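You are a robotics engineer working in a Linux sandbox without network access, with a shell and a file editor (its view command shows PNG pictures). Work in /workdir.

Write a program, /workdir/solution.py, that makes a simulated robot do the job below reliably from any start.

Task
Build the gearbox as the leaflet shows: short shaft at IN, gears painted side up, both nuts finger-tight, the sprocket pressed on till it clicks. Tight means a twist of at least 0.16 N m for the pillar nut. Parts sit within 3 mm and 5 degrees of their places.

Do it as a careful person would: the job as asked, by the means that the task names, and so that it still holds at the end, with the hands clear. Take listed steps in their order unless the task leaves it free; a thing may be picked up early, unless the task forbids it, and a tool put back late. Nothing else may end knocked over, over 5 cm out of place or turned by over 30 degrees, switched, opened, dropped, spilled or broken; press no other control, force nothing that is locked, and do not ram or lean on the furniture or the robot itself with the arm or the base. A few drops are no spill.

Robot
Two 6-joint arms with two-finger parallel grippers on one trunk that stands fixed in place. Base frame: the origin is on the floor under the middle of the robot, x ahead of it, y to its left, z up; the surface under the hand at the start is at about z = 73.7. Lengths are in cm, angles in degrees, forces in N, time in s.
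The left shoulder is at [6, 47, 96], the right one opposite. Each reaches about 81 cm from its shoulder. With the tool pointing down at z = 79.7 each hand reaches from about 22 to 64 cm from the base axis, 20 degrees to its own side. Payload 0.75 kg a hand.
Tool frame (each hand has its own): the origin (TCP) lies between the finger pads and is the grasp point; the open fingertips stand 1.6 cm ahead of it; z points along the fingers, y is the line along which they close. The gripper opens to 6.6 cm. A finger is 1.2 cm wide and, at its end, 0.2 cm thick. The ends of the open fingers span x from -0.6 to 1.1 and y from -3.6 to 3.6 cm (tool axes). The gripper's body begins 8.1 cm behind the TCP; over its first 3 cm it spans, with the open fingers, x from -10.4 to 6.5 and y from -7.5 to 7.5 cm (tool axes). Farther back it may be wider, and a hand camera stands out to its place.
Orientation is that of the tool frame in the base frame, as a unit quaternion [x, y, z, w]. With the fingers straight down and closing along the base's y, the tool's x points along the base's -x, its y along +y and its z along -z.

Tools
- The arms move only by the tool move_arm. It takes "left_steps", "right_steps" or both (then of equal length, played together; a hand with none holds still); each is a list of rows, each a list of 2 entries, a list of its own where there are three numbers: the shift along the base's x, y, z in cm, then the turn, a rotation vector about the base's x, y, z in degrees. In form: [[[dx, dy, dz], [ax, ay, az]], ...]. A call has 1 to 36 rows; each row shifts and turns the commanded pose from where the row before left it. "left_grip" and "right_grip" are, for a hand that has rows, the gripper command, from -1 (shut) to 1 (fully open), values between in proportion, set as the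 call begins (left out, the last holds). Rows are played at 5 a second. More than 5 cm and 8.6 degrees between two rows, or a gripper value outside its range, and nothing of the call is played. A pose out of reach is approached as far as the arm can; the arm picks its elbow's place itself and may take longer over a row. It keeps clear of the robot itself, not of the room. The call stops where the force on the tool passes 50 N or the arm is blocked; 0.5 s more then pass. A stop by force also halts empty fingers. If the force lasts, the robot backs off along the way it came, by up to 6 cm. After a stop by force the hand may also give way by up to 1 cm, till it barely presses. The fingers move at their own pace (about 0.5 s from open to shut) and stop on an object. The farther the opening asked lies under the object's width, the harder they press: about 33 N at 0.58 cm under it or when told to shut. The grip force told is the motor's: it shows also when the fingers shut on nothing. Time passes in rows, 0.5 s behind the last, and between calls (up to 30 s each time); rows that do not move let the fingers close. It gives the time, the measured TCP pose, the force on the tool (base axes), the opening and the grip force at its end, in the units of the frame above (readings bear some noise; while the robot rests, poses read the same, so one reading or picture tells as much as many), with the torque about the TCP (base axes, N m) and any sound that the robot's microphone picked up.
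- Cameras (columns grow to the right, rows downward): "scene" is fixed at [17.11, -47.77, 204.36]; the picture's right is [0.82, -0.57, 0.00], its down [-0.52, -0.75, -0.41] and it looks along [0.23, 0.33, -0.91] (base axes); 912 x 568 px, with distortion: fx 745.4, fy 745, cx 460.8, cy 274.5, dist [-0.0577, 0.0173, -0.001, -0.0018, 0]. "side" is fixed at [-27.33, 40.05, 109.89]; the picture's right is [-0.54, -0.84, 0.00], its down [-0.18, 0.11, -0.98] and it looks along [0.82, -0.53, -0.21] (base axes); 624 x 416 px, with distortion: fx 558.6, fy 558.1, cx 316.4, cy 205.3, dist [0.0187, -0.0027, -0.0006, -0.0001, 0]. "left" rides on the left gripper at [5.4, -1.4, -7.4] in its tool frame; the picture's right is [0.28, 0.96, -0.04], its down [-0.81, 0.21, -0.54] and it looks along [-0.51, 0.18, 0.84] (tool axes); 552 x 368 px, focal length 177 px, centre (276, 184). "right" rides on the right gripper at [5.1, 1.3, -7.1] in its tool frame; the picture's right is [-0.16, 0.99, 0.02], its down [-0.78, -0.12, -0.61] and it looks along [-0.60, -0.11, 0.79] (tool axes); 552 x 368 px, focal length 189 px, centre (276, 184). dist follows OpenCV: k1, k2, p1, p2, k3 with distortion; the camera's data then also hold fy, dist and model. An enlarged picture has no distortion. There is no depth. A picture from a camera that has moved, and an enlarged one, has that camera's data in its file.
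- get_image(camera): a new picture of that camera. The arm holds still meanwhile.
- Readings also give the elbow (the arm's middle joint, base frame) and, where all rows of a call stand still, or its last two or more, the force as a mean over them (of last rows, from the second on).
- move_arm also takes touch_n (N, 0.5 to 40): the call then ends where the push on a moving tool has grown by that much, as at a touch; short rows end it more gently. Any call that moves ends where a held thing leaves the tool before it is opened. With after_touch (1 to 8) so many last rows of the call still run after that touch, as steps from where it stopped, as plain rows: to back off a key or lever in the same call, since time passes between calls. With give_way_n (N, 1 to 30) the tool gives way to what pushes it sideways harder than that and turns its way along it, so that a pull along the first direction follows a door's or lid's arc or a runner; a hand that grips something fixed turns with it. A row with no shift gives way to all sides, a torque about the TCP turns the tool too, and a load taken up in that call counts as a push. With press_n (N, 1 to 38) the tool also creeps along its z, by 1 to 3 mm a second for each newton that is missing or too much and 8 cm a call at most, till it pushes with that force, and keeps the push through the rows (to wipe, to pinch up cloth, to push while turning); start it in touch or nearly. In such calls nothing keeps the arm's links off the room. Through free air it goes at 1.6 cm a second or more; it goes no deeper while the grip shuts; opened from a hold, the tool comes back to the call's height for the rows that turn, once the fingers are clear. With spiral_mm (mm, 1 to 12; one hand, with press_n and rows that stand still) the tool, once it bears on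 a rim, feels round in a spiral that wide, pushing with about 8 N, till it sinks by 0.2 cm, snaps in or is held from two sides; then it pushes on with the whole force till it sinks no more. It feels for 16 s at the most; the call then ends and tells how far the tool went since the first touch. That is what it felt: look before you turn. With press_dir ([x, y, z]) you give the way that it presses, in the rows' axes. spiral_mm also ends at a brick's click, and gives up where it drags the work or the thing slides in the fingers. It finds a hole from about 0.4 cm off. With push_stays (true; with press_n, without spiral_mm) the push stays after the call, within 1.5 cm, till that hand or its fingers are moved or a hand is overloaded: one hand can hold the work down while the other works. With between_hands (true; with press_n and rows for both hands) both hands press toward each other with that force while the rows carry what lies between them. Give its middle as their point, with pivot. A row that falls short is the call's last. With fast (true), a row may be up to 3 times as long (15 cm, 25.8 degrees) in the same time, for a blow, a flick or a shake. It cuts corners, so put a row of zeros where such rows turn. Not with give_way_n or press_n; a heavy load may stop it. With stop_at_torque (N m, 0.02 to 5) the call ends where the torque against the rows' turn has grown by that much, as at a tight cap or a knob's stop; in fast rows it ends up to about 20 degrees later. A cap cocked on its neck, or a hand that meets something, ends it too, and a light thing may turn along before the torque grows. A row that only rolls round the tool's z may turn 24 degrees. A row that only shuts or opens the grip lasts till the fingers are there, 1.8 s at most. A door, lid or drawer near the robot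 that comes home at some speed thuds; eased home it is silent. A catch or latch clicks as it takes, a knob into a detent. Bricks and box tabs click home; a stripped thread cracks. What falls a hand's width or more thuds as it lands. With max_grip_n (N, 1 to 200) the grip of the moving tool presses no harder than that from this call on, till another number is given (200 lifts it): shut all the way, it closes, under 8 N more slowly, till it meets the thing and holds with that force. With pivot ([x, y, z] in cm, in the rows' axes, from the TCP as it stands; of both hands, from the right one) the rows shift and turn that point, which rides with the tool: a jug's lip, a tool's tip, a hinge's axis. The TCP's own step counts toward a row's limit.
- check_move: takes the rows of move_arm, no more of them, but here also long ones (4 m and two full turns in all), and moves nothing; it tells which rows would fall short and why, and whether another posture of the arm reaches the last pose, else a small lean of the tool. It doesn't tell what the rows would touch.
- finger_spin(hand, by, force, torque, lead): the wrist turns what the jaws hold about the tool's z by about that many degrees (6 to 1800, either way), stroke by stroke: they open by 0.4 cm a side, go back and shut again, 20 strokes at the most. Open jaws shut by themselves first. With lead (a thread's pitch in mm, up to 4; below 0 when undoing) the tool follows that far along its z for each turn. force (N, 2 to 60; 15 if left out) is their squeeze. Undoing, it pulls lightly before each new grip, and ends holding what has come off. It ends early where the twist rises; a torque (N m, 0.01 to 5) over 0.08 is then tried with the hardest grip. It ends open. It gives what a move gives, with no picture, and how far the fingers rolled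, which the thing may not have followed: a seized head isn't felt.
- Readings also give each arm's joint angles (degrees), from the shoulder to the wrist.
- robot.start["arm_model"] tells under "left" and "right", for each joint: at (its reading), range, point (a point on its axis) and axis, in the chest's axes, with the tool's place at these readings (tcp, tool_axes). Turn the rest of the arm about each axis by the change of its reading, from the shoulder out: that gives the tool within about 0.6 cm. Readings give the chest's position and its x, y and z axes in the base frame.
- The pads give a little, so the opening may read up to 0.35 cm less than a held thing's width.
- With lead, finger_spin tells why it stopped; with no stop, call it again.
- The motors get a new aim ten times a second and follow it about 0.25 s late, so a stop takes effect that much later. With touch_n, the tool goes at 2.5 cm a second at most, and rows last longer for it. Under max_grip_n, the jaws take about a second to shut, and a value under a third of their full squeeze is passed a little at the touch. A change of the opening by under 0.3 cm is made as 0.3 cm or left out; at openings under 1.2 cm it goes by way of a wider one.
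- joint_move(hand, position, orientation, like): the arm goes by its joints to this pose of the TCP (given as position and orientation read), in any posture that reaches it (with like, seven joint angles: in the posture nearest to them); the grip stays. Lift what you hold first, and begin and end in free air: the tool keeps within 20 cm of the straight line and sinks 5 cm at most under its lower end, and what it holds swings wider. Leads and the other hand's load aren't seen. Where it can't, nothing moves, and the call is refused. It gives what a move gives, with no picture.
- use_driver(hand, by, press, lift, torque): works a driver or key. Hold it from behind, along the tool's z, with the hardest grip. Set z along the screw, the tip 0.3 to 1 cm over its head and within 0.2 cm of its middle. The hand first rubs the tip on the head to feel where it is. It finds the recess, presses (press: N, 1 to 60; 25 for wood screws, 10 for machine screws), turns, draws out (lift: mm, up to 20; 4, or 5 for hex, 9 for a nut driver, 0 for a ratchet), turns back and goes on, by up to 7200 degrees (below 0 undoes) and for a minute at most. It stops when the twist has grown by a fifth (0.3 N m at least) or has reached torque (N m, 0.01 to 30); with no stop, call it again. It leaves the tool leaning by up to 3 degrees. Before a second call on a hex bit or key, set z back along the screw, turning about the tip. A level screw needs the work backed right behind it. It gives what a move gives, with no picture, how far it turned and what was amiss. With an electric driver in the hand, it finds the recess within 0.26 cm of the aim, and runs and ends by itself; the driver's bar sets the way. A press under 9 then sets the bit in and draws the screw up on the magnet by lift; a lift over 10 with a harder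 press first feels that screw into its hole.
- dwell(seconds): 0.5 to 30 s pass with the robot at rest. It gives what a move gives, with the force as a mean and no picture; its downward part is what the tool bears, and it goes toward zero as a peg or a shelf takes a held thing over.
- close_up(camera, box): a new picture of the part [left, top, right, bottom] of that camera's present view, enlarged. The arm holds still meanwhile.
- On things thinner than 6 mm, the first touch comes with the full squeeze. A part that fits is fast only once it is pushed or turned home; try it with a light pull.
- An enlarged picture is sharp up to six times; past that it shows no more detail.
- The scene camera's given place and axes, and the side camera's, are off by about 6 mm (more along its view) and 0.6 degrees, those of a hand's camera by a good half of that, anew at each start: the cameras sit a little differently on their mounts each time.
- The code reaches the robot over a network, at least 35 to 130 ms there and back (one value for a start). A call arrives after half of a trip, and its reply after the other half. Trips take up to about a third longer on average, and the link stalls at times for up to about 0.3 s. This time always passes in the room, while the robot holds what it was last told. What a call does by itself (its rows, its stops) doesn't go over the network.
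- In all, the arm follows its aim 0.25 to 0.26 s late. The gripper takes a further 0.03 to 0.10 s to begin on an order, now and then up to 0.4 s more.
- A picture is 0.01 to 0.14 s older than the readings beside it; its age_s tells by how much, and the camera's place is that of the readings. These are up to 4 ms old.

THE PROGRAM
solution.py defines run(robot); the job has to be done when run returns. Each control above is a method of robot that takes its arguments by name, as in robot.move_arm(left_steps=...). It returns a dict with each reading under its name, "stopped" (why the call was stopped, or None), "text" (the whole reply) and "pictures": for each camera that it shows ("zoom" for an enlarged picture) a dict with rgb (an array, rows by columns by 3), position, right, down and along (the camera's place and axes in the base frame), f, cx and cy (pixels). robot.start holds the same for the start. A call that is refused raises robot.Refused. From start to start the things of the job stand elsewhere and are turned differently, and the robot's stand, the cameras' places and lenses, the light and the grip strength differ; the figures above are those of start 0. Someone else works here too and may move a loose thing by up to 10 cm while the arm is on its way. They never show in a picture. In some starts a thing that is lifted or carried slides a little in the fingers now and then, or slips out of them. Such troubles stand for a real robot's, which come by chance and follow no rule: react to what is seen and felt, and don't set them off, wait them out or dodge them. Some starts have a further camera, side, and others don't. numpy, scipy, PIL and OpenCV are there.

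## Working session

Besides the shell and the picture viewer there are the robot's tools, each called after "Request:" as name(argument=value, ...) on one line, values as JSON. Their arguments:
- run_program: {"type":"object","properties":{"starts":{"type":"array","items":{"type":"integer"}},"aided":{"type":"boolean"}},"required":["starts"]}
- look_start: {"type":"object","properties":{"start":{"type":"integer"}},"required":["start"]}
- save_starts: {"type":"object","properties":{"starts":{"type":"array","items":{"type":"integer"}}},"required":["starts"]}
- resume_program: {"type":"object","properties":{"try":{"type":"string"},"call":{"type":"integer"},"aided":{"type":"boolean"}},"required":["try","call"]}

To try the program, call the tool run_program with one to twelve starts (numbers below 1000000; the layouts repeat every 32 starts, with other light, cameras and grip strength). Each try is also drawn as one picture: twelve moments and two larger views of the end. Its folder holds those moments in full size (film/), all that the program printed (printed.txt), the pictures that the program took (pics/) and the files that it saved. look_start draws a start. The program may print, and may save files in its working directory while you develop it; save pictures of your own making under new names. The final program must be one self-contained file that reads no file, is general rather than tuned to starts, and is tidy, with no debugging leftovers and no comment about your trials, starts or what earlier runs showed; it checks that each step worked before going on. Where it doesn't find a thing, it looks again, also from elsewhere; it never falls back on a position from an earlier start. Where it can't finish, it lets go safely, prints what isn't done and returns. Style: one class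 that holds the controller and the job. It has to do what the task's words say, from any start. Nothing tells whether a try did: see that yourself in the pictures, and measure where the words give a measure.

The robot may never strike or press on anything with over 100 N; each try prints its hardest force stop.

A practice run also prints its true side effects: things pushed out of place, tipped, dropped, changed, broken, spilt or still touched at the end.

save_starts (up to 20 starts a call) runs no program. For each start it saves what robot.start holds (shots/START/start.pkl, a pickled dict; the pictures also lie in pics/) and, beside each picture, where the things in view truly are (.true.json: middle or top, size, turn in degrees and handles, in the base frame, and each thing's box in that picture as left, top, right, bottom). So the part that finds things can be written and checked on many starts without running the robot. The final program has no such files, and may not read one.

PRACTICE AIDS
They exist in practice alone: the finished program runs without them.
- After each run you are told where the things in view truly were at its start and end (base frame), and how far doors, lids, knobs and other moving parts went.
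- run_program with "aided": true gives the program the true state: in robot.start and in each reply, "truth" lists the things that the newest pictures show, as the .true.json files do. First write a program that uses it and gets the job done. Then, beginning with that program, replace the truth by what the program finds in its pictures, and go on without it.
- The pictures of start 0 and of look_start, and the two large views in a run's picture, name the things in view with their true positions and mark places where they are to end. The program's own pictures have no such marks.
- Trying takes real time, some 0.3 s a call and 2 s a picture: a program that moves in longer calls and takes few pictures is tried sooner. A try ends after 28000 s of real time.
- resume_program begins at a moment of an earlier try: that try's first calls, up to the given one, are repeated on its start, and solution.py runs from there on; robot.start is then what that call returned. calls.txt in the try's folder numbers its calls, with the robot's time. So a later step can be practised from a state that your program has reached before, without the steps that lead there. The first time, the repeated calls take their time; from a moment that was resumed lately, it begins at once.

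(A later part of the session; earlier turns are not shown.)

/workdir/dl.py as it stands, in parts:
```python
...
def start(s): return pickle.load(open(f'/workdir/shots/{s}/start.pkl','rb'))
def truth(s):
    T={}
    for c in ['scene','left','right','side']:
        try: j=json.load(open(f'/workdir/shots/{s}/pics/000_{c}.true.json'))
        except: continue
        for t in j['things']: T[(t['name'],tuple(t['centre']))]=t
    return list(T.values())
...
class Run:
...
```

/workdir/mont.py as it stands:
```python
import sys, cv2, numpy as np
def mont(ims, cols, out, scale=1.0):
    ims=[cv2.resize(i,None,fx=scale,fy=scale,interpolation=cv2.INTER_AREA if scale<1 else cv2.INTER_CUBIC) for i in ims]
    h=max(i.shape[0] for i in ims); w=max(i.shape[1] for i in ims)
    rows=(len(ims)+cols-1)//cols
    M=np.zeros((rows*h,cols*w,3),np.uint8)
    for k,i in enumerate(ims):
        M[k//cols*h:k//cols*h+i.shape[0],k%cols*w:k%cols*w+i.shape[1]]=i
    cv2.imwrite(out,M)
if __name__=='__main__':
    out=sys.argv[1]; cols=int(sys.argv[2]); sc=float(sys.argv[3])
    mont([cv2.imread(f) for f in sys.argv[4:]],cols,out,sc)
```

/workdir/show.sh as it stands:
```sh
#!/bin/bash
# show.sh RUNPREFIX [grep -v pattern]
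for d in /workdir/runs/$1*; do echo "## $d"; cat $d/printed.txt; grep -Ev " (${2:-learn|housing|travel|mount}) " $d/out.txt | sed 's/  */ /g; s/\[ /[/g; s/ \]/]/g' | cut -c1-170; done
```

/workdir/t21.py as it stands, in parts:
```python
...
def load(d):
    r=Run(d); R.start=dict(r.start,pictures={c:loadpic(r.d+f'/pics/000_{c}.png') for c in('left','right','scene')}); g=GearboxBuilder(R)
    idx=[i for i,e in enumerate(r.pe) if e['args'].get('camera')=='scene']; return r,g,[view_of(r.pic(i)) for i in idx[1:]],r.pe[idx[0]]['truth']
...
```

Request:
run_program(starts=[0,5,10,14], aided=true)

```text
start 0: the program ran to its end; ended at 1054 s after 720 calls; force stops 0; side effects: none; picture: runs/020_start0/film.png
truly, at the start (base frame, cm): short shaft middle [57.1, 19.8, 78.1], turned -83.0 degrees; long shaft middle [57.8, 14.6, 78.9], turned -83.0 degrees; small red gear middle [55.0, 10.4, 74.4], turned 148.0 degrees; large red gear middle [38.1, -11.3, 74.4], turned -75.0 degrees; large yellow gear middle [45.5, 12.2, 74.4], turned 136.0 degrees; small yellow gear middle [45.2, -13.9, 74.4], turned -45.0 degrees; small blue gear middle [62.2, -22.5, 74.4], turned -50.0 degrees; large blue gear middle [44.7, -24.5, 74.4], turned -99.0 degrees; ball bearing middle [51.4, 17.2, 74.4], turned 104.0 degrees; ball bearing middle [53.8, -30.3, 74.4], turned 38.0 degrees; bearing plate middle [39.6, 3.8, 74.3], turned -81.0 degrees; pillar nut middle [59.9, -16.9, 74.4], turned 128.0 degrees; pillar nut middle [44.4, 1.1, 74.4], turned 175.0 degrees; chain sprocket middle [33.0, 6.0, 74.4], turned 137.0 degrees; oil pipe middle [43.1, -43.2, 76.8], turned -83.0 degrees; tappet bucket middle [47.7, -41.4, 75.1], turned -36.0 degrees
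truly, at the end (base frame, cm): short shaft middle [52.6, -0.1, 78.7], turned -82.0 degrees; long shaft middle [53.1, -4.0, 79.4], turned -73.0 degrees; small red gear middle [52.7, -0.1, 77.7], turned 153.0 degrees; large red gear middle [33.8, -20.2, 74.4], turned -77.0 degrees; large yellow gear middle [45.5, 12.2, 74.4], turned 136.0 degrees; small yellow gear middle [45.2, -13.9, 74.4], turned -45.0 degrees; small blue gear middle [62.2, -22.5, 74.4], turned -50.0 degrees; large blue gear middle [44.7, -24.5, 74.4], turned -99.0 degrees; ball bearing middle [51.4, 17.2, 74.4], turned 104.0 degrees; ball bearing middle [53.8, -30.3, 74.4], turned 38.0 degrees; bearing plate middle [39.6, 3.8, 74.3], turned -81.0 degrees; pillar nut middle [59.9, -16.9, 74.4], turned 128.0 degrees; pillar nut middle [44.4, 1.1, 74.4], turned 175.0 degrees; chain sprocket middle [33.0, 6.0, 74.4], turned 137.0 degrees; tappet bucket middle [64.1, -45.6, 75.1], turned -31.0 degrees; tappet bucket middle [49.7, -46.3, 75.1], turned -111.0 degrees
Stopped, as the large red gear won't start. Not done: large red gear, large yellow gear, small yellow gear, small blue gear, large blue gear, bearing, bearing, plate, nut, nut, sprocket.

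start 5: the program ran to its end; ended at 755 s after 347 calls; force stops 0; side effects: none; picture: runs/020_start5/film.png
truly, at the start (base frame, cm): short shaft middle [50.8, 14.5, 78.5], turned -90.0 degrees; long shaft middle [50.8, 20.1, 79.3], turned -90.0 degrees; small red gear middle [43.9, -16.8, 74.6], turned -157.0 degrees; large red gear middle [32.3, -20.0, 74.6], turned 18.0 degrees; large yellow gear middle [38.9, 13.3, 74.6], turned 30.0 degrees; small yellow gear middle [45.9, 12.8, 74.6], turned -86.0 degrees; small blue gear middle [42.8, 21.5, 74.6], turned -72.0 degrees; large blue gear middle [24.8, -21.2, 74.6], turned -69.0 degrees; ball bearing middle [39.4, -26.7, 74.6], turned -25.0 degrees; ball bearing middle [52.3, -8.7, 74.6], turned 3.0 degrees; bearing plate middle [28.7, 1.7, 74.5], turned 81.0 degrees; pillar nut middle [38.9, 19.6, 74.6], turned 46.0 degrees; pillar nut middle [31.3, 15.4, 74.6], turned 60.0 degrees; chain sprocket middle [33.3, -11.6, 74.7], turned 173.0 degrees; tappet bucket middle [36.5, -35.0, 75.2], turned -49.0 degrees; gearbox leaflet middle [67.9, 2.9, 86.2], turned -92.0 degrees
truly, at the end (base frame, cm): short shaft middle [50.8, 14.5, 78.5], turned -90.0 degrees; long shaft middle [50.8, 20.1, 79.3], turned -90.0 degrees; small red gear middle [43.9, -16.8, 74.6], turned -157.0 degrees; large red gear middle [32.3, -20.0, 74.6], turned 18.0 degrees; large yellow gear middle [38.9, 13.3, 74.6], turned 30.0 degrees; small yellow gear middle [45.9, 12.8, 74.6], turned -86.0 degrees; small blue gear middle [42.8, 21.5, 74.6], turned -72.0 degrees; large blue gear middle [24.8, -21.2, 74.6], turned -69.0 degrees; ball bearing middle [39.4, -26.7, 74.6], turned -25.0 degrees; ball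 bearing middle [52.3, -8.7, 74.6], turned 3.0 degrees; bearing plate middle [28.7, 1.7, 74.5], turned 81.0 degrees; pillar nut middle [38.9, 19.6, 74.6], turned 46.0 degrees; pillar nut middle [31.3, 15.4, 74.6], turned 60.0 degrees; chain sprocket middle [33.3, -11.6, 74.7], turned 173.0 degrees; valve gear leaflet middle [73.0, -57.6, 86.2], turned -100.0 degrees; tappet bucket middle [51.1, -44.2, 75.2], turned -132.0 degrees
Stopped, as the short shaft is nowhere to be seen. Not done: short shaft, long shaft, small red gear, large red gear, large yellow gear, small yellow gear, small blue gear, large blue gear, bearing, bearing, plate, nut, nut, sprocket.

start 10: the program ran to its end; ended at 747 s after 328 calls; force stops 0; side effects: none; picture: runs/020_start10/film.png
truly, at the start (base frame, cm): short shaft middle [54.6, 22.9, 78.9], turned -89.0 degrees; long shaft middle [54.7, 17.3, 79.7], turned -89.0 degrees; small red gear middle [37.8, 4.1, 75.0], turned 8.0 degrees; large red gear middle [47.0, -23.3, 75.0], turned -142.0 degrees; large yellow gear middle [47.4, -13.2, 75.0], turned -22.0 degrees; small yellow gear middle [56.4, 11.3, 75.0], turned -5.0 degrees; small blue gear middle [43.3, 24.4, 75.0], turned 42.0 degrees; large blue gear middle [39.4, -10.0, 75.0], turned -132.0 degrees; ball bearing middle [56.9, -9.6, 75.0], turned -3.0 degrees; ball bearing middle [42.6, 17.9, 75.0], turned 72.0 degrees; bearing plate middle [31.1, 5.3, 74.9], turned -105.0 degrees; pillar nut middle [37.0, 24.6, 75.0], turned 59.0 degrees; pillar nut middle [58.3, -20.1, 75.0], turned -178.0 degrees; chain sprocket middle [29.6, -32.1, 75.1], turned -38.0 degrees; oil pipe middle [34.0, -38.5, 77.4], turned -89.0 degrees; tappet bucket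 middle [40.7, -35.7, 75.6], turned -37.0 degrees
truly, at the end (base frame, cm): short shaft middle [54.6, 22.9, 78.9], turned -89.0 degrees; long shaft middle [54.7, 17.3, 79.7], turned -89.0 degrees; small red gear middle [37.8, 4.1, 75.0], turned 8.0 degrees; large red gear middle [47.0, -23.3, 75.0], turned -142.0 degrees; large yellow gear middle [47.4, -13.2, 75.0], turned -22.0 degrees; small yellow gear middle [56.4, 11.3, 75.0], turned -5.0 degrees; small blue gear middle [43.3, 24.4, 75.0], turned 42.0 degrees; large blue gear middle [39.4, -10.0, 75.0], turned -132.0 degrees; ball bearing middle [56.9, -9.6, 75.0], turned -3.0 degrees; ball bearing middle [42.6, 17.9, 75.0], turned 72.0 degrees; bearing plate middle [31.1, 5.3, 74.9], turned -105.0 degrees; pillar nut middle [37.0, 24.6, 75.0], turned 59.0 degrees; pillar nut middle [58.3, -20.1, 75.0], turned -178.0 degrees; chain sprocket middle [29.6, -32.1, 75.1], turned -38.0 degrees; tappet bucket middle [55.0, -43.3, 75.6], turned -71.0 degrees; tappet bucket middle [54.8, -30.7, 75.6], turned -141.0 degrees
Stopped, as the short shaft is nowhere to be seen. Not done: short shaft, long shaft, small red gear, large red gear, large yellow gear, small yellow gear, small blue gear, large blue gear, bearing, bearing, plate, nut, nut, sprocket.

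start 14: the program ran to its end; ended at 35 s after 17 calls; force stops 0; side effects: none; picture: runs/020_start14/film.png
truly, at the start (base frame, cm): short shaft middle [51.7, 62.9, 78.8], turned -57.0 degrees; long shaft middle [54.7, 58.2, 79.6], turned -57.0 degrees; small red gear middle [53.0, 17.6, 74.9], turned -13.0 degrees; large red gear middle [68.5, 29.2, 74.9], turned 112.0 degrees; large yellow gear middle [74.1, 20.9, 74.9], turned -87.0 degrees; small yellow gear middle [41.0, 45.3, 74.9], turned 1.0 degrees; small blue gear middle [39.7, 55.4, 74.9], turned -63.0 degrees; large blue gear middle [80.7, 22.7, 74.9], turned 143.0 degrees; ball bearing middle [47.5, 50.9, 74.9], turned -44.0 degrees; ball bearing middle [49.2, 35.2, 74.9], turned -10.0 degrees; bearing plate middle [42.3, 31.4, 74.8], turned -63.0 degrees; pillar nut middle [31.8, 44.4, 74.9], turned 91.0 degrees; pillar nut middle [59.1, 54.1, 74.9], turned 95.0 degrees; chain sprocket middle [62.3, 27.7, 75.0], turned -57.0 degrees; oil pipe middle [66.1, -0.2, 77.5], turned -57.0 degrees
truly, at the end (base frame, cm): short shaft middle [51.7, 62.9, 78.8], turned -57.0 degrees; long shaft middle [54.7, 58.2, 79.6], turned -57.0 degrees; small red gear middle [53.0, 17.6, 74.9], turned -13.0 degrees; large red gear middle [68.5, 29.2, 74.9], turned 112.0 degrees; large yellow gear middle [74.1, 20.9, 74.9], turned -87.0 degrees; small yellow gear middle [41.0, 45.3, 74.9], turned 1.0 degrees; small blue gear middle [39.7, 55.4, 74.9], turned -63.0 degrees; large blue gear middle [80.7, 22.7, 74.9], turned 143.0 degrees; ball bearing middle [47.5, 50.9, 74.9], turned -44.0 degrees; ball bearing middle [49.2, 35.2, 74.9], turned -10.0 degrees; bearing plate middle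 [42.3, 31.4, 74.8], turned -63.0 degrees; pillar nut middle [31.8, 44.4, 74.9], turned 91.0 degrees; pillar nut middle [59.1, 54.1, 74.9], turned 95.0 degrees; chain sprocket middle [62.3, 27.7, 75.0], turned -57.0 degrees; gearbox leaflet middle [79.9, 55.9, 87.5], turned -52.0 degrees
Stopped, as the housing is nowhere to be seen. Not done: short shaft, long shaft, small red gear, large red gear, large yellow gear, small yellow gear, small blue gear, large blue gear, bearing, bearing, plate, nut, nut, sprocket.
```

```bash
cd /workdir && ./show.sh 020_start14 xxx; cat runs/020_start14/calls.txt | cut -c1-200; ls runs/020_start14 runs/020_start14/pics; python3 - <<'E'
from dl import *
for t in truth(14): print(t['name'],t['centre'],t['yaw'])
s=start(14); r=Run('020_start14')
for k in ('left_position','right_position','chest position','chest axes'): print(k,s[k],r.start[k])
print(s['pictures']['scene']['position'])
print(open('runs/020_start14/pics/000_scene.json').read()[:600])
E
```

```text
## /workdir/runs/020_start14
Stopped, as the housing is nowhere to be seen. Not done: short shaft, long shaft, small red gear, large red gear, large yellow gear, small yellow gear, small blue gear, large blue gear, bearing, bearing, plate, nut, nut, sprocket.
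1 p0 travel left 1 5.0 30
3 p0 travel right 1 5.0 32
12 p8 scene housing 0.20 [48. 24. 74.]
12 p8 travel left 1 5.0 36
14 p9 scene housing 0.16 [62. -9.5 74.]
14 p9 MARK safe14 t=26
15 p9 travel left 1 5.0 21
17 p10 MARK end t=35
17 p10 wall 39.28 cpu 7.07 {'joint_move': 2, 'close_up': 7, 'move_arm': 22, 'get_image': 2}
1 0.8 s joint_move
2 7.5 s move_arm
3 8.2 s joint_move
4 15.2 s move_arm
5 15.3 s close_up
6 15.4 s close_up
7 15.5 s close_up
8 15.6 s close_up
9 15.7 s close_up
10 15.8 s close_up
11 15.9 s close_up
12 16.0 s close_up
13 26.9 s move_arm
14 27.0 s get_image
15 30.6 s move_arm
16 35.4 s move_arm
17 35.5 s get_image
runs/020_start14:
calls.txt
film
film.png
log.pkl
marks.pkl
out.txt
pics
printed.txt
solution.py

runs/020_start14/pics:
000_left.json
000_left.png
000_right.json
000_right.png
000_scene.json
000_scene.png
000_side.json
000_side.png
007_zoom.json
007_zoom.png
008_zoom.json
008_zoom.png
009_zoom.json
009_zoom.png
010_zoom.json
010_zoom.png
011_zoom.json
011_zoom.png
012_zoom.json
012_zoom.png
013_zoom.json
013_zoom.png
014_zoom.json
014_zoom.png
017_left.json
017_left.png
021_scene.json
021_scene.png
short shaft [63.6, 21.9, 78.7] -102.0
long shaft [62.4, 16.6, 79.5] -102.0
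small red gear [52.6, 16.8, 74.9] -54.0
large red gear [44.7, -13.8, 74.9] 50.0
large yellow gear [49.7, -23.6, 74.9] -132.0
small yellow gear [59.2, -7.6, 74.9] -23.0
small blue gear [49.8, 25.0, 74.9] -107.0
large blue gear [30.6, -10.8, 74.9] 123.0
ball bearing [55.8, -30.1, 74.9] -77.0
ball bearing [42.3, -1.7, 74.9] -22.0
bearing plate [34.6, 6.3, 74.8] -108.0
pillar nut [36.3, 27.0, 74.9] 52.0
pillar nut [59.3, 4.7, 74.9] 33.0
chain sprocket [44.8, 10.1, 75.0] -118.0
oil pipe [29.2, -32.9, 77.7] -102.0
tappet bucket [38.3, -30.1, 75.6] -76.0
left_position [40.79, 27.0, 102.74] [33.09, 47.1, 103.04]
right_position [33.16, -11.93, 104.22] [28.62, 0.98, 99.56]
chest position [-0.02, 0.01, 96.01] [-0.02, 0.01, 96.01]
chest axes [[1.0, 0.0, 0.0], [0.0, 1.0, 0.0], [0.0, 0.0, 1.0]] [[1.0, 0.0, 0.0], [0.0, 1.0, 0.0], [0.0, 0.0, 1.0]]
[ 28.76  25.06 173.68]
{"position": [44.91, 2.35, 176.98], "right": [0.989, -0.1479, 0.0], "down": [-0.1347, -0.9005, -0.4136], "along": [0.0612, 0.409, -0.9105], "f": 721.5, "cx": 472.3, "cy": 277.4, "fy": 718.7, "dist": [-0.0186, 0.0091, 0.0013, -0.0021, 0], "model": "radial", "age_s": 0.081}
```

View /workdir/runs/020_start14/film.png

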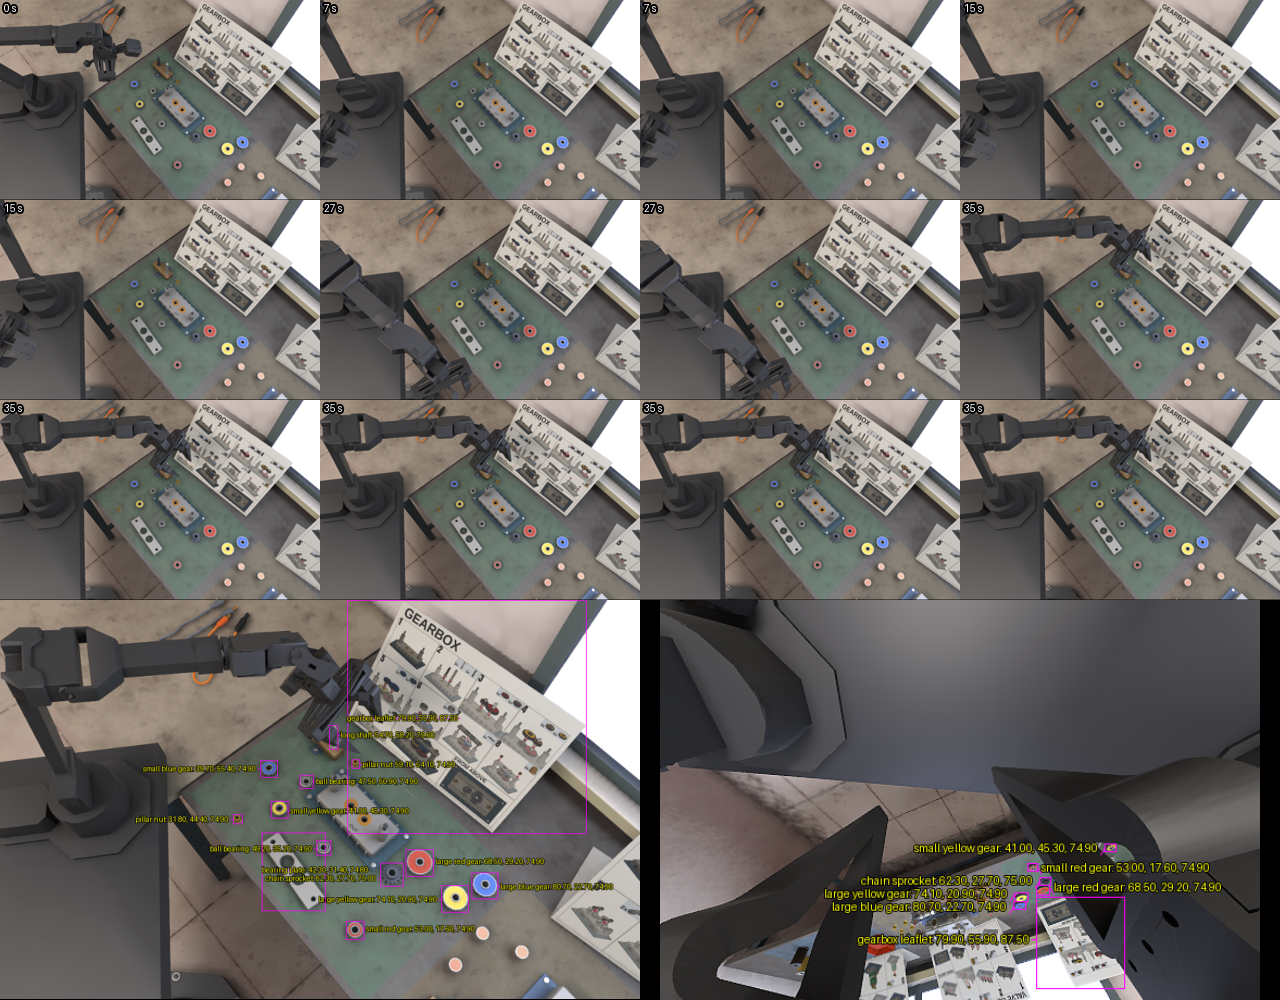

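```bash
cd /workdir && cp -r shots tmp/shots_old && ls shots
```

```text
0
1
10
11
12
13
14
15
16
17
18
19
2
3
4
5
6
7
8
9
```

Request:
save_starts(starts=[0,1,2,3,4,5,6,7,8,9,10,11,12,13,14,15,16,17,18,19])

```text
shots/0: start.pkl, pics/000_scene.true.json, pics/000_right.true.json, pics/000_left.true.json, pics/000_side.true.json
shots/1: start.pkl, pics/000_scene.true.json, pics/000_right.true.json, pics/000_left.true.json, pics/000_side.true.json
shots/2: start.pkl, pics/000_scene.true.json, pics/000_right.true.json, pics/000_left.true.json, pics/000_side.true.json
shots/3: start.pkl, pics/000_scene.true.json, pics/000_right.true.json, pics/000_left.true.json, pics/000_side.true.json
shots/4: start.pkl, pics/000_scene.true.json, pics/000_right.true.json, pics/000_left.true.json, pics/000_side.true.json
shots/5: start.pkl, pics/000_scene.true.json, pics/000_right.true.json, pics/000_left.true.json, pics/000_side.true.json
shots/6: start.pkl, pics/000_scene.true.json, pics/000_right.true.json, pics/000_left.true.json, pics/000_side.true.json
shots/7: start.pkl, pics/000_scene.true.json, pics/000_right.true.json, pics/000_left.true.json, pics/000_side.true.json
shots/8: start.pkl, pics/000_scene.true.json, pics/000_right.true.json, pics/000_left.true.json, pics/000_side.true.json
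shots/9: start.pkl, pics/000_scene.true.json, pics/000_right.true.json, pics/000_left.true.json, pics/000_side.true.json
shots/10: start.pkl, pics/000_scene.true.json, pics/000_right.true.json, pics/000_left.true.json, pics/000_side.true.json
shots/11: start.pkl, pics/000_scene.true.json, pics/000_right.true.json, pics/000_left.true.json, pics/000_side.true.json
shots/12: start.pkl, pics/000_scene.true.json, pics/000_right.true.json, pics/000_left.true.json, pics/000_side.true.json
shots/13: start.pkl, pics/000_scene.true.json, pics/000_right.true.json, pics/000_left.true.json, pics/000_side.true.json
shots/14: start.pkl, pics/000_scene.true.json, pics/000_right.true.json, pics/000_left.true.json, pics/000_side.true.json
shots/15: start.pkl, pics/000_scene.true.json, pics/000_right.true.json, pics/000_left.true.json, pics/000_side.true.json
shots/16: start.pkl, pics/000_scene.true.json, pics/000_right.true.json, pics/000_left.true.json, pics/000_side.true.json
shots/17: start.pkl, pics/000_scene.true.json, pics/000_right.true.json, pics/000_left.true.json, pics/000_side.true.json
shots/18: start.pkl, pics/000_scene.true.json, pics/000_right.true.json, pics/000_left.true.json, pics/000_side.true.json
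shots/19: start.pkl, pics/000_scene.true.json, pics/000_right.true.json, pics/000_left.true.json, pics/000_side.true.json
```

```bash
cd /workdir && python3 - <<'E'
from dl import *
def tr(d,s):
    T={}
    for c in ['scene','left','right','side']:
        try: j=json.load(open(f'{d}/{s}/pics/000_{c}.true.json'))
        except: continue
        for t in j['things']: T[(t['name'],tuple(t['centre']))]=t
    return list(T.values())
for s in range(20):
    o=[]
    for d in ('tmp/shots_old','shots'):
        T=tr(d,s); t=[x for x in T if x['name']=='short shaft'][0]; g=[x for x in T if x['name']=='large blue gear']; st=pickle.load(open(f'{d}/{s}/start.pkl','rb'))
        o.append((t['centre'],t['yaw'],g[0]['centre'] if g else None,st['left_position'],list(np.round(st['pictures']['scene']['position'],1).tolist())))
    print(s,'SAME' if o[0]==o[1] else 'DIFF',o[1] if o[0]==o[1] else o)
E
```

```text
0 SAME ([57.1, 19.8, 78.1], -83.0, [44.7, -24.5, 74.4], [33.36, 11.45, 98.91], [17.1, -47.8, 204.4])
1 SAME ([58.9, -5.4, 78.9], -103.0, [39.1, -19.8, 75.0], [34.55, 6.86, 99.65], [74.9, -15.4, 166.5])
2 SAME ([49.7, 33.7, 77.6], -80.0, [43.1, -3.8, 73.9], [36.62, 36.85, 104.35], [25.7, -6.3, 171.3])
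3 SAME ([58.4, 12.0, 78.3], -84.0, [63.5, -14.0, 74.4], [40.99, 32.84, 105.75], [27.7, -14.4, 175.7])
4 SAME ([56.0, 12.3, 79.0], -95.0, [39.2, 10.3, 75.2], [35.59, 21.99, 106.09], [23.8, 2.1, 174.4])
5 SAME ([50.8, 14.5, 78.5], -90.0, [24.8, -21.2, 74.6], [32.31, 14.49, 102.42], [39.5, -12.4, 174.3])
6 SAME ([52.3, 19.3, 79.3], -78.0, [53.0, -17.3, 75.6], [31.98, 15.22, 102.48], [54.7, -7.0, 177.4])
7 SAME ([54.0, 19.5, 79.2], -89.0, [39.0, -6.9, 75.3], [39.63, 20.01, 100.17], [21.2, 3.9, 176.2])
8 SAME ([61.9, 11.2, 78.3], -101.0, [47.1, -36.0, 74.6], [34.79, 23.1, 101.39], [43.1, -2.7, 182.1])
9 SAME ([57.3, 17.7, 78.5], -97.0, [48.8, 11.5, 74.8], [32.22, 14.56, 99.46], [54.7, -17.3, 172.7])
10 SAME ([54.6, 22.9, 78.9], -89.0, [39.4, -10.0, 75.0], [31.42, 16.28, 103.14], [15.9, -72.1, 134.0])
11 SAME ([46.1, 30.2, 78.8], -77.0, [27.9, -6.2, 75.1], [32.24, 14.71, 105.86], [73.7, 12.1, 203.8])
12 SAME ([47.4, 36.5, 78.2], -83.0, [31.9, 24.3, 74.5], [30.08, 18.74, 111.18], [43.4, 16.5, 176.0])
13 SAME ([55.7, 8.2, 78.1], -96.0, [42.2, -26.8, 74.2], [33.7, 10.6, 98.95], [61.2, -10.9, 177.3])
14 SAME ([63.6, 21.9, 78.7], -102.0, [30.6, -10.8, 74.9], [40.79, 27.0, 102.74], [28.8, 25.1, 173.7])
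15 SAME ([53.6, 4.8, 77.9], -89.0, [42.7, 2.6, 74.0], [35.14, 2.11, 98.54], [10.0, -15.7, 171.5])
16 SAME ([58.0, 10.9, 77.9], -85.0, [50.8, -23.5, 74.0], [26.6, 11.5, 106.63], [24.3, -19.6, 175.8])
17 SAME ([56.3, 34.4, 78.1], -83.0, [43.4, -1.1, 74.2], [37.92, 30.74, 101.42], [27.4, -19.6, 174.7])
18 SAME ([63.2, 19.5, 78.0], -101.0, [59.2, -11.7, 74.3], [36.02, 29.01, 107.65], [29.1, 29.2, 172.8])
19 SAME ([56.4, 12.3, 77.9], -85.0, [41.3, 4.3, 74.1], [34.79, 5.57, 98.64], [8.8, 2.6, 177.1])
```

```bash
cd /workdir; ./show.sh 020_start0 'learn|travel' | head -150
```

```text
## /workdir/runs/020_start0
Stopped, as the large red gear won't start. Not done: large red gear, large yellow gear, small yellow gear, small blue gear, large blue gear, bearing, bearing, plate, nut, nut, sprocket.
17 p13 scene housing 0.62 [52.5 -0.75 74.]
21 p15 mount right 0.97 [-0.07 -0.09 0.44]
23 p17 housing right 0.87 648 [0.16 0.44 -1.25] [-0.8 0.13 -0.03]
26 p19 housing right 0.85 476 [-0.06 -0.07 0.08] [0.58 -0.26 0.2]
29 p21 housing right 0.86 858 [-0. -0.01 -0.03] [0.05 0.28 0.1]
32 p23 housing right 0.87 421 [-0. -0.09 -0.02] [-0.16 0.19 -0.11]
36 p25 housing right 0.88 758 [-0.06 0.03 -0.13] [-0.14 0.39 -0.45]
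39 p27 housing right 0.86 530 [0.01 0.01 -0.03] [-0.3 0.12 0.07]
45 p29 mount left 0.94 [-0.02 -0.12 -0.1]
47 p31 housing left 0.88 667 [0.29 0.01 -1.16] [3.18 -1.48 0.61]
50 p33 housing left 0.83 567 [-0.01 -0.05 0.05] [0.52 -0.24 0.24]
53 p35 housing left 0.85 857 [-0.09 -0.14 -0.06] [0.03 0.28 0.06]
56 p37 housing left 0.89 485 [0.02 0.13 -0.07] [0.19 0.12 0.14]
60 p39 housing left 0.90 664 [-0.09 0.06 0.01] [0.2 -0.01 0.35]
63 p41 housing left 0.75 782 [0.02 0.01 -0.03] [0. -0.19 0.04]
63 p41 scene 0.78 0.91
63 p41 leaflet 59.53 [16.05 7.46] 2.00
63 p41 found large blue gear 0.97 TRUE [-0.2 0.2 -0.] y-99 t0
63 p41 found bearing 0.96 TRUE [-0.2 0.1 0.] y38 t0
63 p41 found small yellow gear 0.96 TRUE [-0.3 0.2 -0.] y-45 t0
63 p41 found nut 0.96 TRUE [-0.2 0.2 -0.] y128 t0
63 p41 found bearing 0.95 TRUE [-0.3 0.2 0.] y104 t0
63 p41 found large red gear 0.95 TRUE [-0.2 0.1 -0.] y-75 t0
63 p41 found large yellow gear 0.94 TRUE [-0.3 0.2 -0.] y136 t0
63 p41 found small blue gear 0.94 TRUE [-0.2 0.2 -0.] y-50 t0
63 p41 found small red gear 0.93 TRUE [-0.3 0.2 -0.] y148 t0
63 p41 found plate 0.93 TRUE [-0.3 0.3 -0.] y-81 t0
63 p41 found nut 0.91 TRUE [-0.3 0.1 -0.] y175 t0
63 p41 found sprocket 0.71 TRUE [-0.3 0.2 -0.1] y137 t0
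67 p43 housing left 0.86 425 [-0.02 -0.02 -0.04] [0.14 -0.13 -0.14]
67 p43 no holder 0.44 0.62
70 p45 housing left 0.81 399 [0.02 -0.08 0.04] [-0.2 -0.07 0.04]
70 p45 no holder 0.27 0.14
74 p47 housing right 0.23 414 [-0.48 0.06 0.26] [0.3 1.12 0.65]
74 p47 no holder 0.18 0.10
77 p49 housing right 0.51 43 [-0.43 0.4 0.14] [-0.15 -1.08 0.1]
77 p49 no holder 0.16 0.08
80 p51 housing right 0.39 454 [-0.3 1.28 -1.24] [0.26 -1.52 0.05]
80 p51 no holder 0.23 0.23
83 p53 housing right 0.27 824 [-0.4 0.53 -1.22] [1.58 0.54 0.13]
83 p53 holder 0.46 0.77 [np.float32(0.037821695), np.float32(0.16355544)] 0.00 0.00
83 p53 holder 0.46 0.77 [np.float32(0.41633913), np.float32(0.0)] 302.21 0.00
83 p53 MARK p0 t=165
83 p53 ===== short shaft left 30 3.1
87 p55 housing left 0.75 294 [-0.06 -0.02 -0.14] [0.09 -0.15 0.05]
87 p55 spot short shaft 0.64 0.85 114 [57.35 19.66 74.25] [0.7 -0.68 0.02]
90 p57 housing left 0.81 172 [-0.03 0.02 0.01] [0.05 0.04 -0.03]
90 p57 spot short shaft 0.71 0.90 112 [57.34 19.64 74.21] [-0. -0.02 -0.03]
92 p57 at grasp [0.14 -0.04 0.08] [0.03 0.02 0.11 -0.04 -0.18 0.05]
93 p57 gripped 1.01 1.13
96 p59 hold 0.72 0.71 156 [-0.01 0.01 0.03] [0. 0.13 0.] [-1.47 0.51 -1.58] TRUE [-0.2 0.2 -0.1] y-83 t0
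96 p59 housing left 0.82 174 [0.05 0.02 0.03] [0.01 0.07 0.01]
101 p61 hold 0.79 0.74 155 [-0. -0. -0.01] [-0.01 -0.05 -0.09] [-1.22 0.63 -1.3] TRUE [-0.4 0.2 -0.1] y-83 t0
101 p61 housing left 0.88 379 [0.07 -0.04 0.13] [0.34 -0.02 -0.1]
104 p63 hold 0.79 0.75 155 [-0. 0. 0.01] [0. -0.01 0.06] [-1.28 0.75 -1.37] TRUE [-0.3 0.2 0.] y-83 t0
104 p63 housing left 0.88 375 [0.01 0.02 -0.01] [0.03 -0.01 -0.01]
104 p63 lined [0.01 -0.08 0.54] [-0.05 0.15 0.18]
105 p63 entered [0.05 -0.01 -0.9] TRUE [-0.3 0.2 0.1] y-84 t0
106 p63 down [0.03 -0. -0.09]
111 p65 housing left 0.90 523 [-0.02 0.02 -0.05] [0.13 0.04 -0.01]
111 p65 seen short shaft 0.92 113 [0. 0.01 -0.1] TRUE [-0.3 0.2 0.1] y-84 t0
111 p65 MARK p1 t=205
111 p65 ===== long shaft left 35 2.1
114 p67 housing left 0.76 363 [0.02 0.08 0.] [0.52 -0.09 0.11]
114 p67 spot long shaft 0.57 0.96 114 [58.04 14.33 74.13] [0.69 -0.78 -0.1]
117 p69 housing left 0.79 318 [0. 0.01 -0.03] [0.03 0.04 0.28]
117 p69 spot long shaft 0.83 0.94 109 [58.02 14.37 74.17] [-0.01 0.03 0.04]
120 p69 at grasp [0.1 0.1 -0.08] [0.02 0.13 -0.05 -0.12 -0.03 0.13]
121 p69 gripped 1.02 1.13
124 p71 hold 0.73 0.69 158 [0.07 -0.01 -0.03] [0.04 0.45 0.7] [-1.27 1.47 -1.57] TRUE [-0.3 0.2 -0.1] y-83 t0
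124 p71 housing left 0.78 344 [0.05 0.02 0.01] [0.12 -0.02 0.13]
129 p73 hold 0.78 0.77 157 [0. -0. -0.] [-0. 0.16 -0.05] [-0.11 0.26 -0.13] TRUE [-0.3 0.2 -0.] y-73 t1
129 p73 housing left 0.84 312 [-0.03 -0. -0.04] [0.04 0.13 -0.03]
132 p75 hold 0.77 0.76 157 [0. 0. 0.] [-0.02 0.08 -0.27] [-0.17 0.14 -0.2] TRUE [-0.3 0.2 0.] y-73 t0
132 p75 housing left 0.85 300 [-0.01 -0.02 -0.03] [0. 0.07 0.03]
136 p75 lined [-0.08 -0.05 0.24] [0.02 0.11 0.02]
137 p75 entered [0.02 -0.03 -0.91] TRUE [-0.3 0.2 0.] y-73 t0
138 p75 down [-0.03 0.07 0.01]
143 p77 housing left 0.91 446 [0.02 -0.03 0.] [0.08 -0.04 0.]
143 p77 seen long shaft 0.91 113 [-0.03 -0.05 -0.03] TRUE [-0.3 0.3 -0.] y-73 t0
143 p77 MARK p2 t=240
143 p77 relay left 17 [33.93 -1.73 73.76]
146 p79 housing left 0.81 300 [-0.04 0.01 -0.01] [-0.03 0.06 -0.02]
146 p79 spot small red gear 0.96 1.00 108 [55.24 10.22 73.74] [-0.01 0.03 -0.02]
149 p81 housing left 0.83 167 [0.03 0.07 0.02] [0.06 0.18 -0.]
149 p81 spot small red gear 0.92 0.95 108 [55.26 10.27 73.81] [0.02 0.04 0.07]
155 p81 at grasp [0.09 -0.36 0.41] [0.34 -0.48 -0.72 0.19 -0.43 -0.01]
156 p81 gripped 2.72 2.90
159 p83 hold 0.90 0.89 199 [0.02 0. 0.01] [0.02 -0.01 0.14] [0.34 -0.22 0.18] TRUE [-0.2 0.2 -0.] y148 t2
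159 p83 housing left 0.88 126 [0.01 0.01 0.02] [-0.1 0.1 0.04]
165 p83 ===== small red gear left 35 3.0
168 p85 housing left 0.93 89 [0.06 -0.09 -0.12] [-0.45 -0.57 -0.05]
168 p85 spot small red gear 0.97 1.00 108 [33.96 -1.67 73.68] [0.03 0.06 -0.08]
171 p87 housing left 0.00 0 [0. 0. 0.] [0. 0. 0.]
171 p87 spot small red gear 0.96 1.00 108 [34.03 -1.67 73.78] [0.07 0. 0.1]
173 p87 at grasp [0.07 0.09 -0.05] [0.21 0.13 -0.22 -0.36 0.07 0.43]
174 p87 gripped 2.72 2.90
177 p89 hold 0.97 0.97 194 [-0.02 0. 0.04] [0. -0.01 0.05] [0.05 -0.28 0.07] TRUE [-0.2 0.3 0.] y128 t0
177 p89 housing left 1.00 13 [-0.03 -0. -0.03] [-0.1 -0.04 0.12]
182 p91 hold 0.91 0.91 194 [0. 0. 0.] [-0.01 -0.01 -0.12] [-0.17 -0.2 -0.21] TRUE [-0.3 0.2 -0.1] y153 t0
182 p91 housing left 0.85 342 [0.04 0.01 0.06] [0.09 -0.07 0.12]
185 p93 hold 0.90 0.90 195 [-0. 0. 0.] [-0.01 -0.01 -0.09] [-0.13 -0.19 -0.16] TRUE [-0.3 0.3 -0.] y153 t1
185 p93 housing left 0.84 343 [-0. -0.02 0.01] [0.03 0.02 -0.01]
188 p93 lined [0.04 0.06 0.28] [0.24 -0.1 -0.02]
189 p93 entered [-0.02 -0.09 -0.86] TRUE [-0.3 0.3 0.] y153 t0
190 p93 down [0.08 0.02 -0.02]
195 p95 housing left 0.89 430 [-0.01 -0. -0.02] [0.02 -0.07 -0.09]
195 p95 seen small red gear 0.93 89 [0.03 -0.02 -0.07] TRUE [-0.2 0.2 0.] y153 t0
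195 p95 MARK p3 t=308
195 p95 ===== large red gear right 30 1.8
199 p97 housing right 0.28 142 [-0.27 0.02 -0.05] [2.31 0.7 2.07]
199 p97 spot large red gear 0.96 1.00 108 [37.87 -10.81 73.74] [-0.46 0.59 -0.02]
202 p99 housing right 0.44 25 [0.13 0.15 -0.24] [-0.37 -0.08 0.02]
202 p99 spot large red gear 0.97 1.00 108 [37.9 -10.84 73.74] [0.02 -0.04 0.]
204 p99 at grasp [-0. -0.02 -0.03] [-0.05 0.01 -0.03 -0.04 0.04 -0.21]
205 p99 gripped 4.82 5.02
208 p101 hold 0.96 0.96 198 [0.04 -0.01 0.02] [-0.02 -0.02 -0.24] [-0.22 -0.15 -0.23] TRUE [0.2 -0.5 0.] y-75 t0
208 p101 housing right 0.48 27 [0.26 0.18 -0.36] [-0.38 -0.84 0.08]
213 p103 hold 0.99 0.99 197 [0. -0. -0.] [0. 0.01 0.02] [0.02 0.09 0.02] TRUE [0.3 -0.6 -0.1] y-110 t0
213 p103 housing right 0.19 396 [-0.18 0.09 -0.39] [0.37 0.31 -0.4]
216 p105 hold 0.98 0.98 197 [-0. -0. 0.] [-0. 0.01 -0.01] [-0.01 0.07 -0.01] TRUE [0.4 -0.6 -0.] y-109 t0
216 p105 housing right 0.21 388 [-0.01 -0.03 0.15] [-1.17 -0.99 0.03]
216 p105 lined [0.03 0.05 0.45] [0.13 0.2 -0.06]
217 p105 stuck [0.21 0.34 -0.01]
218 p105 entered [0.01 0.12 -0.03] TRUE [0.3 -0.6 -0.] y-109 t0
222 p107 hold 0.99 0.99 197 [0. 0. -0.] [0. 0.03 0.01] [0.01 0.26 0.01] TRUE [0.4 -0.6 0.] y-109 t0
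222 p107 housing right 0.19 390 [0.03 -0.03 0.16] [-1.39 -0.8 0.03]
223 p107 lined [0.06 0.01 0.32] [0.15 0.05 -0.1]
224 p107 stuck [0.27 0.28 -0.]
225 p107 entered [0.04 0.05 -0.02] TRUE [0.4 -0.6 -0.] y-109 t0
229 p109 hold 0.98 0.98 197 [0. -0. -0.] [-0. 0.04 -0.02] [-0.03 0.33 -0.03] TRUE [0.3 -0.6 -0.] y-110 t0
229 p109 housing right 0.20 382 [0.04 0.03 0.12] [-0.93 -1.37 0.35]
233 p109 lined [-0.12 0.07 0.3] [-0.07 0.2 0.28]
234 p109 stuck [0.26 0.4 0.02]
235 p109 entered [0.06 0.32 -0.02] TRUE [0.3 -0.6 -0.] y-109 t0
239 p111 hold 0.99 0.99 197 [0. 0. -0.01] [0.01 0.04 0.11] [0.09 0.32 0.09] TRUE [0.3 -0.7 -0.1] y-109 t0
239 p111 housing right 0.24 387 [0.16 0.1 -0.12] [-0.25 -2.82 0.19]
241 p111 lined [-0.04 -0.04 0.17] [-0.03 0.15 0.03]
242 p111 stuck [0.26 0.18 -0.01]
243 p111 entered [0.04 -0. -0.02] TRUE [0.3 -0.7 -0.] y-110 t0
247 p113 hold 0.98 0.98 197 [0. -0. -0.] [0.01 0.04 0.09] [0.08 0.35 0.08] TRUE [0.3 -0.6 0.] y-109 t0
247 p113 housing right 0.20 391 [0.05 -0.07 0.2] [-1.38 -0.91 0.12]
248 p113 lined [0.04 0.08 0.32] [0.03 0.08 -0.14]
249 p113 stuck [0.18 0.41 -0.02]
250 p113 entered [0.07 -0.02 -0.01] TRUE [0.4 -0.6 -0.] y-109 t0
254 p115 hold 0.98 0.98 197 [0. -0. 0.] [0. 0.03 0.02] [0.01 0.28 0.01] TRUE [0.4 -0.6 0.] y-109 t0
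254 p115 housing right 0.19 389 [0.04 -0.01 0.25] [-1.51 -1.23 0.32]
258 p115 lined [-0.05 0.05 0.23] [0.28 -0.09 0.16]
```

```bash
cd /workdir && ./show.sh 020_start5 'learn|travel|found' | head -50;  ./show.sh 020_start10 'learn|travel|found' | head -34
```

```text
## /workdir/runs/020_start5
Stopped, as the short shaft is nowhere to be seen. Not done: short shaft, long shaft, small red gear, large red gear, large yellow gear, small yellow gear, small blue gear, large blue gear, bearing, bearing, plate, nut, nut, sprocket.
16 p12 scene housing 0.56 [44.5 -1.25 74.]
20 p14 mount right 1.00 [-0.05 -0.14 -0.64]
22 p16 housing right 0.95 626 [-0.15 -0.27 0.77] [0.57 0.45 -0.55]
25 p18 housing right 0.82 609 [0.15 -0.02 0.11] [0.3 -0.13 -0.44]
28 p20 housing right 0.92 810 [0.01 0.04 -0.14] [0.18 0.09 0.1]
31 p22 housing right 0.94 590 [-0.03 -0.04 -0.08] [0.07 0.02 0.]
35 p24 housing right 0.95 666 [0.02 0.01 -0.01] [-0.13 0.13 0.19]
38 p26 housing right 0.88 747 [-0.03 0.1 0.01] [-0.35 0.13 0.01]
44 p28 mount left 0.99 [0.06 0.18 0.03]
46 p30 housing left 0.95 593 [-0.16 0.12 0.61] [-2.04 -0.24 -0.]
49 p32 housing left 0.88 603 [0.04 0.01 -0.14] [-0.06 -0.15 0.05]
52 p34 housing left 0.91 828 [-0. -0.03 0.03] [-0.33 0.13 -0.1]
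55 p36 housing left 0.91 595 [-0.11 -0.02 -0.05] [0.03 0.25 0.]
59 p38 housing left 0.94 670 [-0.09 0.05 -0.02] [-0.3 0.09 -0.16]
62 p40 housing left 0.83 780 [0.03 -0.03 0.16] [-0.42 -0.11 -0.27]
62 p40 scene 0.84 0.92
62 p40 leaflet 58.20 [15.26 4.27] -2.00
66 p42 housing left 0.90 449 [-0.09 0.06 -0.07] [0.16 0.31 -0.17]
66 p42 no holder 0.41 0.66
69 p44 housing left 0.81 384 [0. -0.1 0.05] [-0.19 -0.02 -0.06]
69 p44 no holder 0.28 0.39
73 p46 housing right 0.31 401 [0.12 -0.71 0.59] [-2.02 -2.14 -3.46]
73 p46 no holder 0.25 0.22
76 p48 housing right 0.92 83 [0.45 -0.74 -0.08] [-1.87 1.06 -0.22]
76 p48 no holder 0.25 0.16
79 p50 housing right 0.95 333 [0.23 -0.57 0.02] [0.21 0.17 -0.53]
79 p50 no holder 0.24 0.31
82 p52 housing right 0.94 834 [0.25 -0.52 0.06] [0.24 0.38 -0.52]
82 p52 no holder 0.39 0.82
82 p52 MARK p0 t=167
86 p54 housing left 0.93 539 [0.09 0.33 -0.06] [0.02 0.18 0.02]
86 p54 seen short shaft 0.31 112 [0.11 0.15 0.08] TRUE [7.1 13.3 -0.5] y-90 t0
86 p54 SETBACK the short shaft is nowhere to be seen
86 p54 MARK safe86 t=179
109 p70 housing left 0.88 446 [0.05 0.03 -0.06] [-0.24 0.26 0.09]
109 p70 no holder 0.33 0.47
112 p72 housing left 0.82 385 [0.15 0.1 -0.12] [-0.22 0.09 0.14]
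112 p72 no holder 0.23 0.40
116 p74 housing right 0.94 372 [0.43 -0.52 0.03] [0.1 0.14 -0.51]
116 p74 no holder 0.25 0.25
119 p76 housing right 0.89 82 [0.14 -0.08 0.07] [-0.09 0.67 -0.02]
119 p76 no holder 0.25 0.13
122 p78 housing right 0.94 326 [0.02 -0.28 0.13] [0.59 0.31 -0.25]
122 p78 no holder 0.25 0.56
125 p80 housing right 0.93 835 [0.23 -0.45 0.01] [0.39 0.21 -0.23]
125 p80 no holder 0.37 0.84
129 p82 housing left 0.93 538 [-0.05 0.12 -0.2] [-0.15 0.26 -0.16]
129 p82 seen short shaft 0.29 112 [0.14 0.07 0.11] TRUE [7.1 13.3 -0.8] y-90 t0
## /workdir/runs/020_start10
Stopped, as the short shaft is nowhere to be seen. Not done: short shaft, long shaft, small red gear, large red gear, large yellow gear, small yellow gear, small blue gear, large blue gear, bearing, bearing, plate, nut, nut, sprocket.
15 p11 scene housing 0.58 [48.75 3. 74.]
19 p13 mount right 0.99 [0.04 0.28 -0.63]
21 p15 housing right 0.95 543 [-0.14 -0.21 1.52] [2.08 0.31 -0.69]
24 p17 housing right 0.90 525 [-0.06 -0.04 0.17] [0.75 -0.17 -0.37]
27 p19 housing right 0.92 705 [-0.02 0.12 -0.] [0.25 -0.33 -0.09]
30 p21 housing right 0.87 461 [0.01 -0.14 -0.] [-0.02 -0.08 0.07]
34 p23 housing right 0.95 700 [-0.08 0.1 0.03] [-0.24 -0.18 -0.41]
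37 p25 housing right 0.87 735 [0.06 -0.06 0.02] [-0.51 -0.04 -0.16]
43 p27 mount left 1.00 [-0.21 0.03 0.57]
45 p29 housing left 0.81 621 [-0.07 -0.04 -0.23] [-0.81 3.42 -0.98]
48 p31 housing left 0.85 538 [-0.04 -0.05 -0.07] [-0.14 0.54 -0.16]
51 p33 housing left 0.89 826 [0.07 -0.05 -0.04] [-0.36 -0.03 -0.19]
54 p35 housing left 0.93 450 [-0.1 -0.02 0.05] [-0.17 0.24 -0.01]
58 p37 housing left 0.95 723 [-0.03 0.09 0.12] [0.1 -0.25 -0.02]
61 p39 housing left 0.69 770 [0.04 -0.04 0.05] [0. 0.05 -0.19]
61 p39 scene 0.71 0.87
61 p39 leaflet 58.92 [16.15 -9.16] 6.00
65 p41 housing left 0.90 426 [-0.14 -0.06 -0.16] [-0.13 0.16 -0.16]
65 p41 no holder 0.31 0.74
68 p43 housing left 0.64 380 [-0.05 -0.15 -0.05] [-0.47 0.39 -0.31]
68 p43 no holder 0.29 0.75
72 p45 housing right 0.92 365 [-0.54 0.4 0.48] [0.12 -0.39 0.55]
72 p45 no holder 0.18 0.07
75 p47 housing right 0.91 44 [-0.18 0.25 0.12] [-0.7 -0.73 -0.11]
75 p47 no holder 0.28 0.20
78 p49 housing right 0.45 298 [-0.27 0.53 -0.71] [-0.41 -0.82 -0.23]
78 p49 no holder 0.23 0.19
81 p51 housing right 0.69 848 [-0.49 0.42 0.21] [0.27 -0.18 0.29]
81 p51 no holder 0.28 0.13
81 p51 MARK p0 t=163
85 p53 housing left 0.95 512 [0.01 -0.11 0.21] [-0.33 0.21 -0.02]
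85 p53 seen short shaft 0.32 113 [0.27 -0.06 -0.09] TRUE [6.2 19.8 -0.1] y-89 t0
```

```bash
cd /workdir && cat mont.py; python3 - <<'E'
from dl import *
ims=[]
for s,p in ((0,41),(5,40),(10,39)):
    r=Run(f'020_start{s}')
    for i in (p,p+1): ims.append(cv2.resize(cv2.imread(r.files[i]),(600,400)))
cv2.imwrite('tmp/a.png',np.vstack([np.hstack(ims[i:i+2]) for i in (0,2,4)]))
E
```

```text
import sys, cv2, numpy as np
def mont(ims, cols, out, scale=1.0):
    ims=[cv2.resize(i,None,fx=scale,fy=scale,interpolation=cv2.INTER_AREA if scale<1 else cv2.INTER_CUBIC) for i in ims]
    h=max(i.shape[0] for i in ims); w=max(i.shape[1] for i in ims)
    rows=(len(ims)+cols-1)//cols
    M=np.zeros((rows*h,cols*w,3),np.uint8)
    for k,i in enumerate(ims):
        M[k//cols*h:k//cols*h+i.shape[0],k%cols*w:k%cols*w+i.shape[1]]=i
    cv2.imwrite(out,M)
if __name__=='__main__':
    out=sys.argv[1]; cols=int(sys.argv[2]); sc=float(sys.argv[3])
    mont([cv2.imread(f) for f in sys.argv[4:]],cols,out,sc)
```

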